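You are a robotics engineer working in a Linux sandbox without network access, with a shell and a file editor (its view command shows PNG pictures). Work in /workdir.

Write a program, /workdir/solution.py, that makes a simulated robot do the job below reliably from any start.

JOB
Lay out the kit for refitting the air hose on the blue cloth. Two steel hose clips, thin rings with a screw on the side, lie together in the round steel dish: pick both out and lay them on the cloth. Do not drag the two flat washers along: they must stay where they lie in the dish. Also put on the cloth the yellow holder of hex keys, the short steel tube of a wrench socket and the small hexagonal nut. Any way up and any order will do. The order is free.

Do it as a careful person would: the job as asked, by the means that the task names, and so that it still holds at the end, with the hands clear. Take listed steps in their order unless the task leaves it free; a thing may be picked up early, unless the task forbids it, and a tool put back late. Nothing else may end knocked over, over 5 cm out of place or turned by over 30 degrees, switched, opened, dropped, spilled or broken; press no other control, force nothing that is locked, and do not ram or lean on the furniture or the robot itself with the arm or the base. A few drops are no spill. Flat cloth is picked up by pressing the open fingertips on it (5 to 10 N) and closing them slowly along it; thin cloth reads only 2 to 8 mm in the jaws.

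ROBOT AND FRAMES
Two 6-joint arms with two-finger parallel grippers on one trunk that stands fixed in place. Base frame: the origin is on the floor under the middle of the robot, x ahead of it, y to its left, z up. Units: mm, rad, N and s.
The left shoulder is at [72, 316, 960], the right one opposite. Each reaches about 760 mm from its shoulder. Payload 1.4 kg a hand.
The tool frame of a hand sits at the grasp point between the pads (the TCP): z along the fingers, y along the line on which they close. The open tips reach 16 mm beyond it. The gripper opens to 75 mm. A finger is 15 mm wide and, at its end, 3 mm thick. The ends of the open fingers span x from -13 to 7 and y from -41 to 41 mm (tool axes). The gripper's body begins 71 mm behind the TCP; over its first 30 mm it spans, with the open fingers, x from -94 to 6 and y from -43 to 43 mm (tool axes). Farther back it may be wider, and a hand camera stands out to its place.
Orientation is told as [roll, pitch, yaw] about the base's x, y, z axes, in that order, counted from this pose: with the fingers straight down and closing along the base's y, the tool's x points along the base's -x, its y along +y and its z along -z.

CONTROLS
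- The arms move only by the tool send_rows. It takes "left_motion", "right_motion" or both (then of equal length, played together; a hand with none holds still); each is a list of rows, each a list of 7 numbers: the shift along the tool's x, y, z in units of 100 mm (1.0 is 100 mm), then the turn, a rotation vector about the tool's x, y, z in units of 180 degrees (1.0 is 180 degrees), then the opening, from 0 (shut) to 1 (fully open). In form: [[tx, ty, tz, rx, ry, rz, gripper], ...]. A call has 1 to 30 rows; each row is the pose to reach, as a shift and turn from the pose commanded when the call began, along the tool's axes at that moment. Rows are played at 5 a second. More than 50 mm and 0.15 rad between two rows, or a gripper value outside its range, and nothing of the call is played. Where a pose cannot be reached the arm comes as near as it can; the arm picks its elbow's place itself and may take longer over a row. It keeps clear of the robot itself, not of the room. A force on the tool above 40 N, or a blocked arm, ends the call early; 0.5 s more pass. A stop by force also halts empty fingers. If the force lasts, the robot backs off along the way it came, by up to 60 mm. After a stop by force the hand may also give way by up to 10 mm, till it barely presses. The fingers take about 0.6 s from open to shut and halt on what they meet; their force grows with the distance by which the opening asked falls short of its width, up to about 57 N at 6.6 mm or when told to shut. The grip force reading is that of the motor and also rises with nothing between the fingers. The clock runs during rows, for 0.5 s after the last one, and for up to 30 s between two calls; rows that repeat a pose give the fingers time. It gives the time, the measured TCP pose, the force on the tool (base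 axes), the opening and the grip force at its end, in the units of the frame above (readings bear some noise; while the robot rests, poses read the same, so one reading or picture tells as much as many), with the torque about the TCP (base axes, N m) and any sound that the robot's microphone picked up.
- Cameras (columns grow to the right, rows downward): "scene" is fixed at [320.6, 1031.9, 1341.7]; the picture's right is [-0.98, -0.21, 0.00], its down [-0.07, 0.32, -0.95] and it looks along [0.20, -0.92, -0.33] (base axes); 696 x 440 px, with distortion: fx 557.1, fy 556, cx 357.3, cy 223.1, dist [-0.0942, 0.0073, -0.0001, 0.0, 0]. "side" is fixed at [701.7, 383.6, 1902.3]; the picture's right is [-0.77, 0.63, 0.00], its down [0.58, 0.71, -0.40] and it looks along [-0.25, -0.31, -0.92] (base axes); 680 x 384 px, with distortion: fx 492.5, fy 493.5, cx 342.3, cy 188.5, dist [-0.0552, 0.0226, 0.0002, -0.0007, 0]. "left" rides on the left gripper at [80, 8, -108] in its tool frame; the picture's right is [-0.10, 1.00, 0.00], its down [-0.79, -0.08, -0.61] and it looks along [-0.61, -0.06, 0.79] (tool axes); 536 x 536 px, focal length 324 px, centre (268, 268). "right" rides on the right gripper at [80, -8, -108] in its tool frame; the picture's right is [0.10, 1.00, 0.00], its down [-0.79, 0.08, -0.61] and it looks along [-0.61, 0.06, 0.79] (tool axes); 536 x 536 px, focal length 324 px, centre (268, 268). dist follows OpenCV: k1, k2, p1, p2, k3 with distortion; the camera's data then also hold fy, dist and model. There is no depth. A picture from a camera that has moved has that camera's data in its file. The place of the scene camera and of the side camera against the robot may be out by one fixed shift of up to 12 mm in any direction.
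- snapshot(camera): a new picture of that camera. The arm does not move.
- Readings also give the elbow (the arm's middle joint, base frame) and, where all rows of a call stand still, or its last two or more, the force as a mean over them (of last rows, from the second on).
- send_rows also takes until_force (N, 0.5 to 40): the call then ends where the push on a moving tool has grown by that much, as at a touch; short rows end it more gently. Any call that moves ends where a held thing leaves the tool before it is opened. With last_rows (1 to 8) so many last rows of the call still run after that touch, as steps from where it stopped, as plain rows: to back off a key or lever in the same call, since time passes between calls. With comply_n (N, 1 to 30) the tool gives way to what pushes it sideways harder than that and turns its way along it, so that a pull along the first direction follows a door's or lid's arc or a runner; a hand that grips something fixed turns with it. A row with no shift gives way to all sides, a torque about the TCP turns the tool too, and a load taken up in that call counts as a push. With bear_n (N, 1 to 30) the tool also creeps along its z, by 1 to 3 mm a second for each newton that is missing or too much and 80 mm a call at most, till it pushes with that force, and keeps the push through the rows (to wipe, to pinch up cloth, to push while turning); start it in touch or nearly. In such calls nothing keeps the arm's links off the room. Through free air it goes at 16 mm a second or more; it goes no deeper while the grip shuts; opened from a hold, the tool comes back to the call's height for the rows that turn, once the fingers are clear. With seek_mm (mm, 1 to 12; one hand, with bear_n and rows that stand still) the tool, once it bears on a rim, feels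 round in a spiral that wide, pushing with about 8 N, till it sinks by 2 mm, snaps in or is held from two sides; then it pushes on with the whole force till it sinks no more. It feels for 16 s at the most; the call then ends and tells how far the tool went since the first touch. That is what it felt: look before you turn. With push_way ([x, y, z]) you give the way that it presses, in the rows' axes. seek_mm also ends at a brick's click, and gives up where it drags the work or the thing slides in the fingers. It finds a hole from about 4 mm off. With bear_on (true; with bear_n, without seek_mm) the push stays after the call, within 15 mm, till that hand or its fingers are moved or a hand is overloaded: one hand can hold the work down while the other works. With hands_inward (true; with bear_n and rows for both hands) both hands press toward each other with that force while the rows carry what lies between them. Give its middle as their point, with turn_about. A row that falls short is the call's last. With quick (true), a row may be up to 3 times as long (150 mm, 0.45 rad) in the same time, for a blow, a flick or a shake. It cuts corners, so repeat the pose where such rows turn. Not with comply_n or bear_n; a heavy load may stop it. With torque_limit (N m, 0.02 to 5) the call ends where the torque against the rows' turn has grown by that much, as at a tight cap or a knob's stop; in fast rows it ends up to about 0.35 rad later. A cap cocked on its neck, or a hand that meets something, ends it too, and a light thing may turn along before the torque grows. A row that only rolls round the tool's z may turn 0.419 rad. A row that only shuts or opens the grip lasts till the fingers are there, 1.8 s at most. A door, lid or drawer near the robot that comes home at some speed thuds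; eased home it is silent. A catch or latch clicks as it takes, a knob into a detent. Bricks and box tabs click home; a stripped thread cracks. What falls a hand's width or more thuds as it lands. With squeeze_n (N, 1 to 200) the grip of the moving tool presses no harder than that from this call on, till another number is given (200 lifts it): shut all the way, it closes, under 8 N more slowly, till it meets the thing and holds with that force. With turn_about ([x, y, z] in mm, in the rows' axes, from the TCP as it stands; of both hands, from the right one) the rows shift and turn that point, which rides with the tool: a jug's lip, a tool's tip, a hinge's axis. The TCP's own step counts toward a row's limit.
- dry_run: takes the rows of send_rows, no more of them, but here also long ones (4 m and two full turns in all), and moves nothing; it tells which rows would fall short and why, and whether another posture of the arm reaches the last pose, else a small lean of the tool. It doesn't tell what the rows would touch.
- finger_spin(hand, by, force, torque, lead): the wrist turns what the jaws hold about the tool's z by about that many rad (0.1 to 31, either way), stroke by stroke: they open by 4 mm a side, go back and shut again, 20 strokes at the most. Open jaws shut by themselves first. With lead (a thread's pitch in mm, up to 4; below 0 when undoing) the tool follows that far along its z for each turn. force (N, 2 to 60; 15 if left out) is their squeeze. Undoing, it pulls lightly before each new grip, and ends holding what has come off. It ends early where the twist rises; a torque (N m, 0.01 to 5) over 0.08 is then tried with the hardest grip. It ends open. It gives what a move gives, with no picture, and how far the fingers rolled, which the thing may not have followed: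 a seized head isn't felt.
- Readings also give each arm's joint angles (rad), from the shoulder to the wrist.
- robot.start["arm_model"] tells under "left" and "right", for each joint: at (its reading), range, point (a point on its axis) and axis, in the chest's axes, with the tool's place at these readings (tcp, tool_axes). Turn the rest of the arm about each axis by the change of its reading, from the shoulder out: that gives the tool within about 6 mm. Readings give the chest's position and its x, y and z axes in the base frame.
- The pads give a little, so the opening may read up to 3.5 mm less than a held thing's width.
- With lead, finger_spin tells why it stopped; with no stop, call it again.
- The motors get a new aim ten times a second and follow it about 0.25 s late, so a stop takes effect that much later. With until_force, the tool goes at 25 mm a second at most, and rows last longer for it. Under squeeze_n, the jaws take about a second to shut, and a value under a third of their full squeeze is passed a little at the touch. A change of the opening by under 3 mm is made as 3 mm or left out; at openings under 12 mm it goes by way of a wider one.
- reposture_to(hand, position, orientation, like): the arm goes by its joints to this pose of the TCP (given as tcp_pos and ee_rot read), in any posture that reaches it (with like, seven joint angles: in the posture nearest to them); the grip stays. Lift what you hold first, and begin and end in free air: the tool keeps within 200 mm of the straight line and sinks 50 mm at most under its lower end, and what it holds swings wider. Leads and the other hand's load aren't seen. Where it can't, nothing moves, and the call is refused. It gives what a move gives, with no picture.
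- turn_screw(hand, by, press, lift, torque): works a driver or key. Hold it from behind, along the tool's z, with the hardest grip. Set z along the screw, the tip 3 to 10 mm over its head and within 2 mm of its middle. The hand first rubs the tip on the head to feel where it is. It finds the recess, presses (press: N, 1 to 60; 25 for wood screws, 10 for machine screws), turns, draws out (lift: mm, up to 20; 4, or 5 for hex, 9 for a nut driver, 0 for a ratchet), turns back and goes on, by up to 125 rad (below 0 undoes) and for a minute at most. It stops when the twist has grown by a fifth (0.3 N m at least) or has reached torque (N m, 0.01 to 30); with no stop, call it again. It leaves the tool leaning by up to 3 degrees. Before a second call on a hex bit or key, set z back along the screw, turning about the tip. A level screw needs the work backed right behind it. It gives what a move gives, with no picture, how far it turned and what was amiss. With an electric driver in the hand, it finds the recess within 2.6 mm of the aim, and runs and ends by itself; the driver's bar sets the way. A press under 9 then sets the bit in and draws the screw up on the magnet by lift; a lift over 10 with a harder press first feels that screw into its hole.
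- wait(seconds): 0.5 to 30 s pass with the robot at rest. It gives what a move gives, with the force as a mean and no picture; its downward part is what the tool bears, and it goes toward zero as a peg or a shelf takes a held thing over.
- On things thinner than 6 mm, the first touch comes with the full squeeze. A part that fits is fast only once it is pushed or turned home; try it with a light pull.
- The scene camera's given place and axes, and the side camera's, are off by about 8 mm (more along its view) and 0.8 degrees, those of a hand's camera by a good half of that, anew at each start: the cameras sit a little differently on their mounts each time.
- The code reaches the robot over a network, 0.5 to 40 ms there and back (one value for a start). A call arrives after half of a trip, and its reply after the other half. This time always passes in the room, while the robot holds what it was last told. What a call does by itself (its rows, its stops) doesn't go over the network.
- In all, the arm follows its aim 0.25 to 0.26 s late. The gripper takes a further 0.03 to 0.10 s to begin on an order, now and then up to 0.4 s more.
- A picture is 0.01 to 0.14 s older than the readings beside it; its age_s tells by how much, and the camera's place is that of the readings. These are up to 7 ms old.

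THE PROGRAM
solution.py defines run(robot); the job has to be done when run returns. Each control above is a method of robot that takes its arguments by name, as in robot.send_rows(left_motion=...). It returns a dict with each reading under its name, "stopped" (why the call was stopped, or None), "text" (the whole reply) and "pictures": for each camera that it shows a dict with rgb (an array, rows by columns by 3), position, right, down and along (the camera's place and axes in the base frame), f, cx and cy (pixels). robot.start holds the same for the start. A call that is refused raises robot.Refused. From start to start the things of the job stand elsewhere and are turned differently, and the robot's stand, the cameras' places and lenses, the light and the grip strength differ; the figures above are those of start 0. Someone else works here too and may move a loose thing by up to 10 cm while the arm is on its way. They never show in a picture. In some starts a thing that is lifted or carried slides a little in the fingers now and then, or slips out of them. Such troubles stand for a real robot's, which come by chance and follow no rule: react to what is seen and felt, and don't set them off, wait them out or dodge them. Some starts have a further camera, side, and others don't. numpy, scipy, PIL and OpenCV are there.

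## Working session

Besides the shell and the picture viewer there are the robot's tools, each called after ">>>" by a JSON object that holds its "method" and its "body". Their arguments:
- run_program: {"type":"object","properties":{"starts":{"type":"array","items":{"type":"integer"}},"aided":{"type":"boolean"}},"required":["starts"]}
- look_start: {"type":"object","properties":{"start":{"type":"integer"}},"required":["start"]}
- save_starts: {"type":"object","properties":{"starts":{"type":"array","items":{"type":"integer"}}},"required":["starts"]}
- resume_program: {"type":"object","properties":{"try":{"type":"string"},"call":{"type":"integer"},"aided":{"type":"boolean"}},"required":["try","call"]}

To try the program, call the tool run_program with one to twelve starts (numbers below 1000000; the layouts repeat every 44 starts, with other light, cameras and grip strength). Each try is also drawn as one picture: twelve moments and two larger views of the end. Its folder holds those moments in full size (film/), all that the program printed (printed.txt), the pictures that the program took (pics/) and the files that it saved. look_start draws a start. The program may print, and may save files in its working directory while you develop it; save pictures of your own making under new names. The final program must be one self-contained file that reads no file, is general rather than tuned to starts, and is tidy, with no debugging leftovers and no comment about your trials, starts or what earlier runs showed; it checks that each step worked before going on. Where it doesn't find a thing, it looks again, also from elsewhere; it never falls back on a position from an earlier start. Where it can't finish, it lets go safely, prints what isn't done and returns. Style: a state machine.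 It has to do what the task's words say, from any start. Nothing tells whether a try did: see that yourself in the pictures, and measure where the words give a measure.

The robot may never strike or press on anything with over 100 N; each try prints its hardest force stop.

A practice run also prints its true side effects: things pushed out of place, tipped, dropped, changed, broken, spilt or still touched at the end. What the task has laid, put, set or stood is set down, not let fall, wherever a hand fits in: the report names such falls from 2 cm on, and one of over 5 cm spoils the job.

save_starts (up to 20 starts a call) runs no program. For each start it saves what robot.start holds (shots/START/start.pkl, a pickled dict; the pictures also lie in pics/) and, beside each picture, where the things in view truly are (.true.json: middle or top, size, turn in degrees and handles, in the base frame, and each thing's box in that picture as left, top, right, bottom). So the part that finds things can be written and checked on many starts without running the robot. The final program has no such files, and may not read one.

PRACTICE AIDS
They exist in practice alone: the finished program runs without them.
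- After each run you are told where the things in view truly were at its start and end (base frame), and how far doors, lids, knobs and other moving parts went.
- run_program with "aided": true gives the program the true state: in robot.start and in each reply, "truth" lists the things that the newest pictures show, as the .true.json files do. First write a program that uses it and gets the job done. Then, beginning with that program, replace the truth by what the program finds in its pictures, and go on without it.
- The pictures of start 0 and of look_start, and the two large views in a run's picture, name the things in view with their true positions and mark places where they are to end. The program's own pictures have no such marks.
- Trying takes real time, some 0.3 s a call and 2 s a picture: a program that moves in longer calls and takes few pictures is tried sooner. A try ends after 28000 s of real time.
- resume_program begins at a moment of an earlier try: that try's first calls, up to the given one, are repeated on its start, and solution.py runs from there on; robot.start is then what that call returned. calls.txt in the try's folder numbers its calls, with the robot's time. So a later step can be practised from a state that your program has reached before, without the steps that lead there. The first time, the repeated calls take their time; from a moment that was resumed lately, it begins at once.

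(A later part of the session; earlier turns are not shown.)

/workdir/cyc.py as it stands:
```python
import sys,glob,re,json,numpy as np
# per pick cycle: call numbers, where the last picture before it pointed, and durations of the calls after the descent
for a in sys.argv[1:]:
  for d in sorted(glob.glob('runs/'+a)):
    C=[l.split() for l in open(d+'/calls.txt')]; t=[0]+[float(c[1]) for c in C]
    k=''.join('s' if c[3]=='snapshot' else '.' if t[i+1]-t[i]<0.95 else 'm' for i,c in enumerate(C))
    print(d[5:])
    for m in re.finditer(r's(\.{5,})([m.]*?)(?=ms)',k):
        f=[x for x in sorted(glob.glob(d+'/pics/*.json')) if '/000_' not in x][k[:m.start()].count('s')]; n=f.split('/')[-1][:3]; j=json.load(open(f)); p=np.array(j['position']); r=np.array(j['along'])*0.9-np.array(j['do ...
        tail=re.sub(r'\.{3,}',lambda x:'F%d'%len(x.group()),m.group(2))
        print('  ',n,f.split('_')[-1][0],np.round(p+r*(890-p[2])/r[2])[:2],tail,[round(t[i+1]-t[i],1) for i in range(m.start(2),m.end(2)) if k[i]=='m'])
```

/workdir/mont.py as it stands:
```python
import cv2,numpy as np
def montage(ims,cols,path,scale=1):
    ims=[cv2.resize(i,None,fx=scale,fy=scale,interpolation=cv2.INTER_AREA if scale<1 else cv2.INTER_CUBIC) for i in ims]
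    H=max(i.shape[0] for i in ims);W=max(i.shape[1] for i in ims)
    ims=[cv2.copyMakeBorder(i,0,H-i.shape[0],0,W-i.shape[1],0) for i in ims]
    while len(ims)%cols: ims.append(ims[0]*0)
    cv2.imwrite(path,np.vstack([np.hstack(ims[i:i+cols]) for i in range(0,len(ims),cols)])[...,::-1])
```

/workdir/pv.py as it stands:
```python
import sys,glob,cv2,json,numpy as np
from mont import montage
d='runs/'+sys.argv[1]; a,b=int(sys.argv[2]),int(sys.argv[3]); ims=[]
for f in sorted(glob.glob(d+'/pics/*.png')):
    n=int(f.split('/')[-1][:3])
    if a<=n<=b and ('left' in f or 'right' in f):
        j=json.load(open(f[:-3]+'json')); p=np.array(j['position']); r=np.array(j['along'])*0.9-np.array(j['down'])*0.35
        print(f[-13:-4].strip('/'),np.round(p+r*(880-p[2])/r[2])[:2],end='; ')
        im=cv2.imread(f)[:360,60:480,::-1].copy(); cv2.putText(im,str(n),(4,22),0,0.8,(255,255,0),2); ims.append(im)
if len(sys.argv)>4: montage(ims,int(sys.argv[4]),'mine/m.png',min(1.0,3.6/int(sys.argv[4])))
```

View /workdir/mine/i1.png

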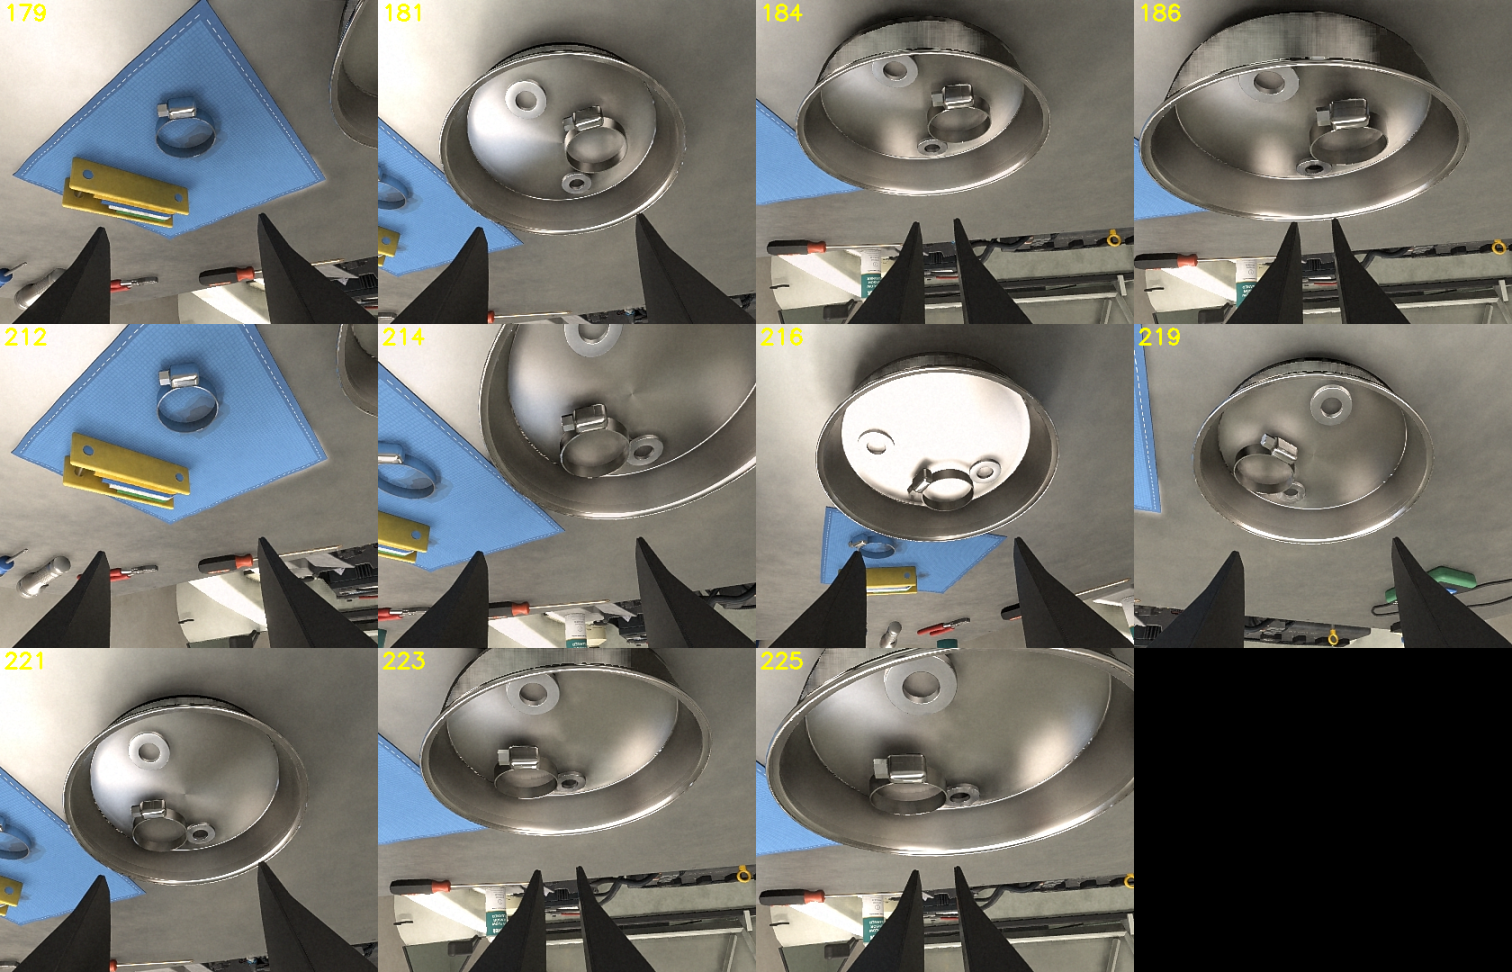

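View /workdir/mine/i2.png

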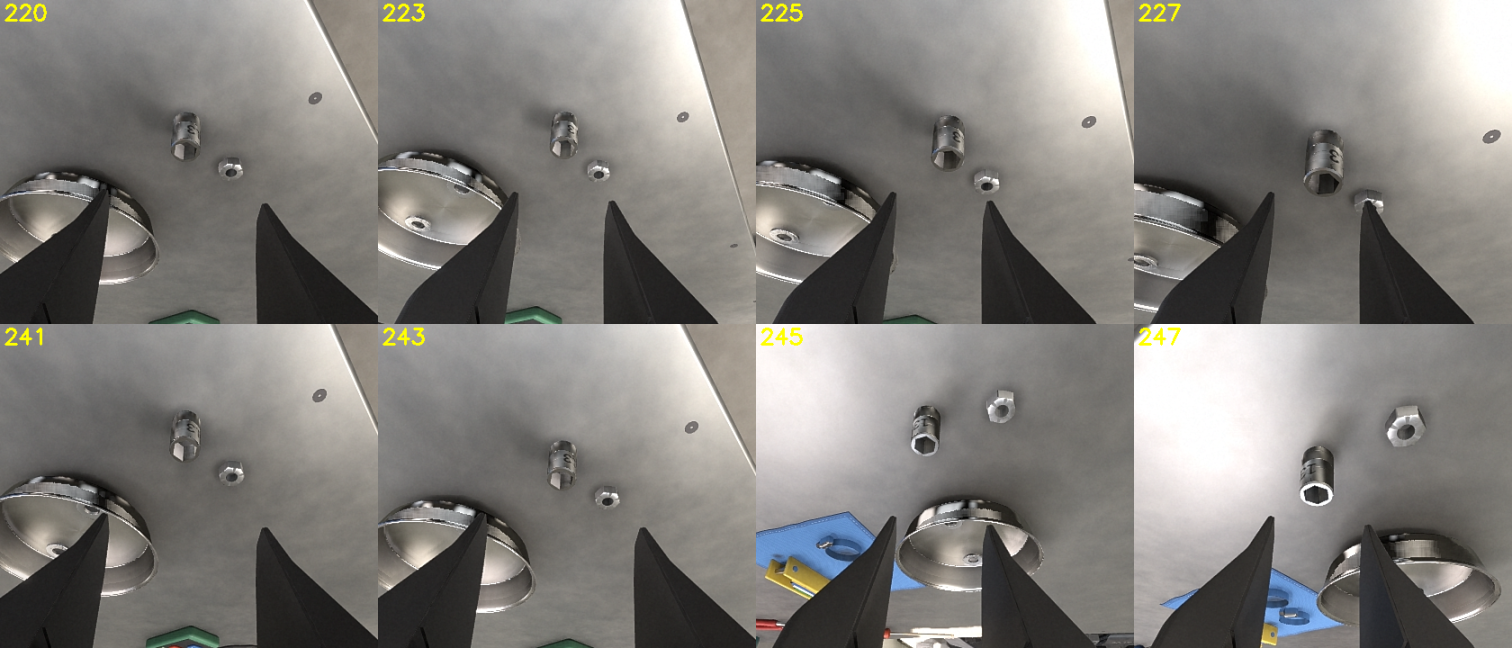

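View /workdir/mine/i3.png

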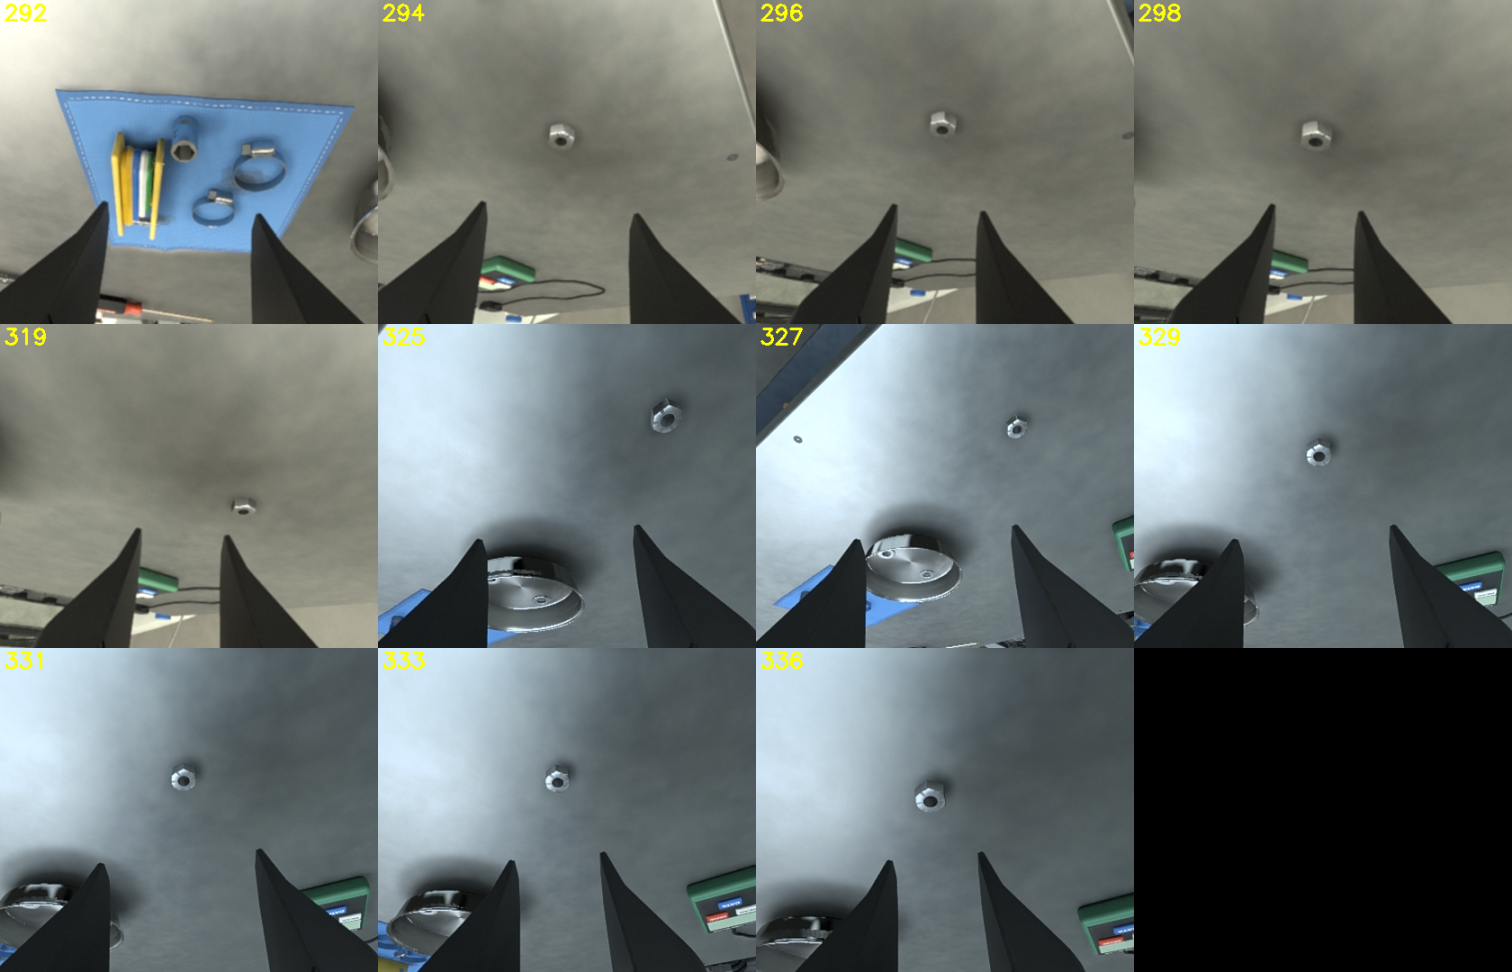

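```bash
cd /workdir && cat > mine/margins.py <<'EOF'
import numpy as np, cv2
T={ # true end places: cloth corners; clip, clip, nut, socket; holder with its turn
211472:([[493,-212],[517,-410],[712,-387],[690,-190]],[[555,-363],[587,-230],[610,-367],[528,-239]],[579,-301,0]),
163768:([[496,189],[516,-8],[713,14],[694,209]],[[557,141],[625,163],[522,171],[538,82]],[579,55,-147]),
130787:([[493,87],[515,-109],[712,-87],[690,111]],[[552,39],[618,52],[519,68],[526,-21]],[583,-41,-154]),
108498:([[493,-162],[513,-359],[710,-339],[691,-141]],[[555,-205],[623,-217],[536,-335],[536,-261]],[592,-300,179]),
89992:([[497,189],[512,-9],[710,12],[693,206]],[[556,138],[623,160],[521,171],[526,81]],[576,60,-143]),
65229:([[494,-162],[515,-360],[712,-338],[691,-141]],[[552,-208],[612,-230],[598,-170],[527,-272]],[592,-303,0]),
88437:([[492,-114],[516,-311],[712,-288],[690,-90]],[[551,-156],[622,-167],[539,-279],[537,-220]],[615,-250,-175]),
29955:([[495,-112],[514,-308],[711,-289],[693,-91]],[[562,-157],[631,-165],[527,-194],[521,-131]],[584,-251,-175]),
207478:([[493,-111],[512,-309],[710,-289],[691,-91]],[[552,-155],[623,-148],[518,-131],[533,-206]],[587,-252,4]),
108667:([[495,-112],[515,-309],[712,-288],[692,-90]],[[564,-157],[631,-168],[524,-131],[526,-201]],[586,-254,-175]),
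189756:([[492,-111],[512,-309],[710,-289],[689,-90]],[[552,-154],[623,-155],[520,-131],[535,-207]],[585,-252,4]),
178877:([[493,-63],[516,-260],[713,-237],[690,-39]],[[557,-107],[628,-117],[520,-80],[534,-168]],[590,-202,11])}
for s,(c,p,h) in T.items():
    c=np.float32(c); d=lambda q: cv2.pointPolygonTest(c,(float(q[0]),float(q[1])),True)
    a=np.radians(h[2]); R=np.array([[np.cos(a),-np.sin(a)],[np.sin(a),np.cos(a)]])
    print(s,[round(d(q)-r) for q,r in zip(p,(29,29,10,10))], round(min(d(h[:2]+R@[x,y]) for x in(-55,55) for y in(-19,19))))
EOF
python3 mine/margins.py; python3 cyc.py 037_start211472 037_start108498 038_start207478; grep -n -E 'open\(|pickle|truth|import os|start [0-9]' solution.py; cmp solution.py runs/038_start178877/solution.py && cmp solution.py runs/037_start211472/solution.py && echo same
```

```text
211472 [13, -1, 22, 21] 18
163768 [25, 10, 11, 21] 11
130787 [24, 21, 12, 11] 17
108498 [20, 39, 12, 23] 25
89992 [26, 11, 10, 11] 12
65229 [23, 51, 9, 11] 23
88437 [20, 39, 17, 22] 28
29955 [23, 38, 14, 12] 20
207478 [21, 21, 12, 21] 25
108667 [23, 40, 12, 12] 21
189756 [20, 29, 13, 23] 23
178877 [22, 41, 10, 19] 24
037_start211472
   064 r [ 384. -494.] mmmmmF14mmm [3.3, 1.6, 1.9, 6.9, 1.3, 2.3, 2.1, 1.1]
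   117 r [ 531. -147.] mmmmmF16mmm [2.1, 1.6, 1.7, 6.7, 1.5, 1.5, 2.2, 1.3]
   169 r [ 535. -101.] mmmmF13mmm [2.1, 1.5, 1.7, 5.0, 1.5, 2.1, 1.3]
   217 r [ 371. -275.] mmmmF15mmm [3.3, 1.5, 2.0, 4.3, 1.9, 2.1, 1.1]
   280 r [434. -47.] mmmmmF17mmm [3.4, 1.5, 2.1, 6.8, 2.7, 1.5, 2.1, 1.1]
037_start108498
   073 r [ 584. -423.] mmmmF17mmm [3.3, 1.6, 1.9, 4.3, 1.5, 2.1, 1.4]
   125 r [547. -80.] mmmmF13mmm [2.1, 1.5, 1.8, 4.9, 1.5, 2.2, 1.3]
   173 r [555. -34.] mmmmF12mmm [2.1, 1.5, 1.7, 5.0, 1.5, 2.2, 1.3]
   219 r [ 339. -269.] mmmmF14mmm [3.1, 1.5, 1.9, 4.6, 1.5, 2.1, 1.4]
   285 r [370. 143.] mmmmmF16mmm [3.3, 1.5, 1.9, 6.7, 4.8, 1.6, 2.1, 1.1]
038_start207478
   070 r [ 400. -393.] mmmmF12mmm [3.1, 1.6, 1.9, 4.4, 1.6, 2.2, 1.3]
   120 r [542. -35.] mmmmF9mmm [2.1, 1.6, 1.7, 4.8, 1.6, 2.1, 1.4]
   210 r [ 446. -162.] mmmmF14mmm [3.3, 1.6, 2.2, 4.4, 1.5, 2.2, 1.3]
   259 r [324. -89.] m [2.1]
   281 r [324. -88.] mmmmF13mmm [3.3, 1.6, 1.9, 4.4, 1.5, 2.2, 1.3]
same
```

```bash
cd /workdir && python3 pv.py 037_start211472 262 330 4
```

```text
263_right [413.  24.]; 265_right [406.  19.]; 269_right [401.  12.]; 272_right [396.   5.]; 274_right [455. -55.]; 276_right [458. -53.]; 278_right [481. -64.]; 280_right [463. -58.]; 326_right [ 589. -304.]; 328_right [ 611. -368.]; 330_right [567. -98.]; 
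```

View /workdir/mine/m.png

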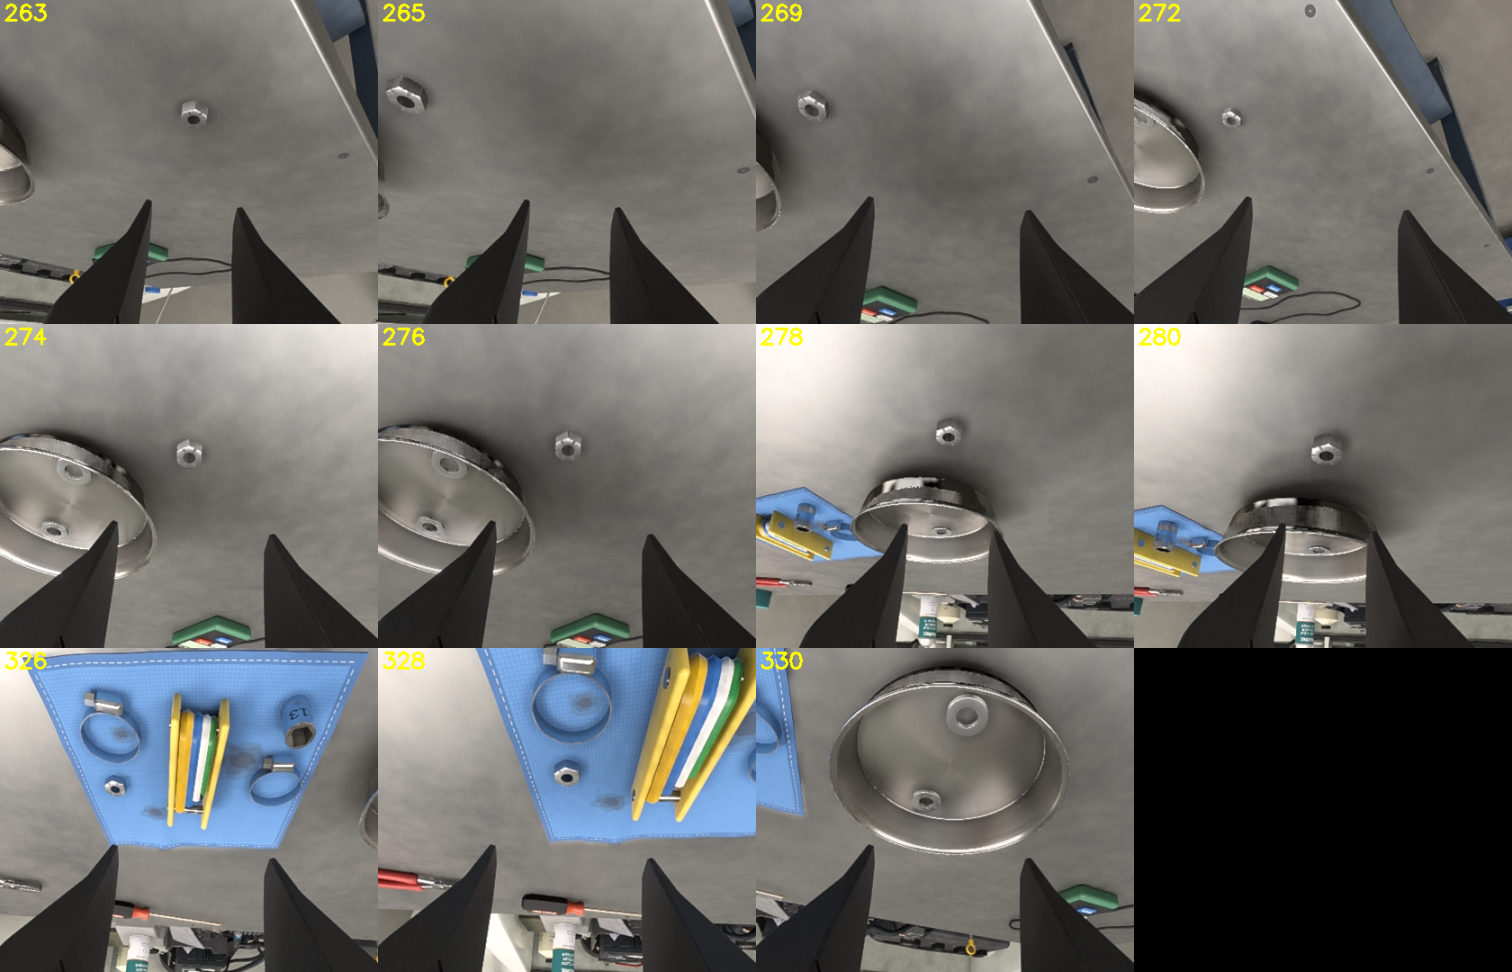

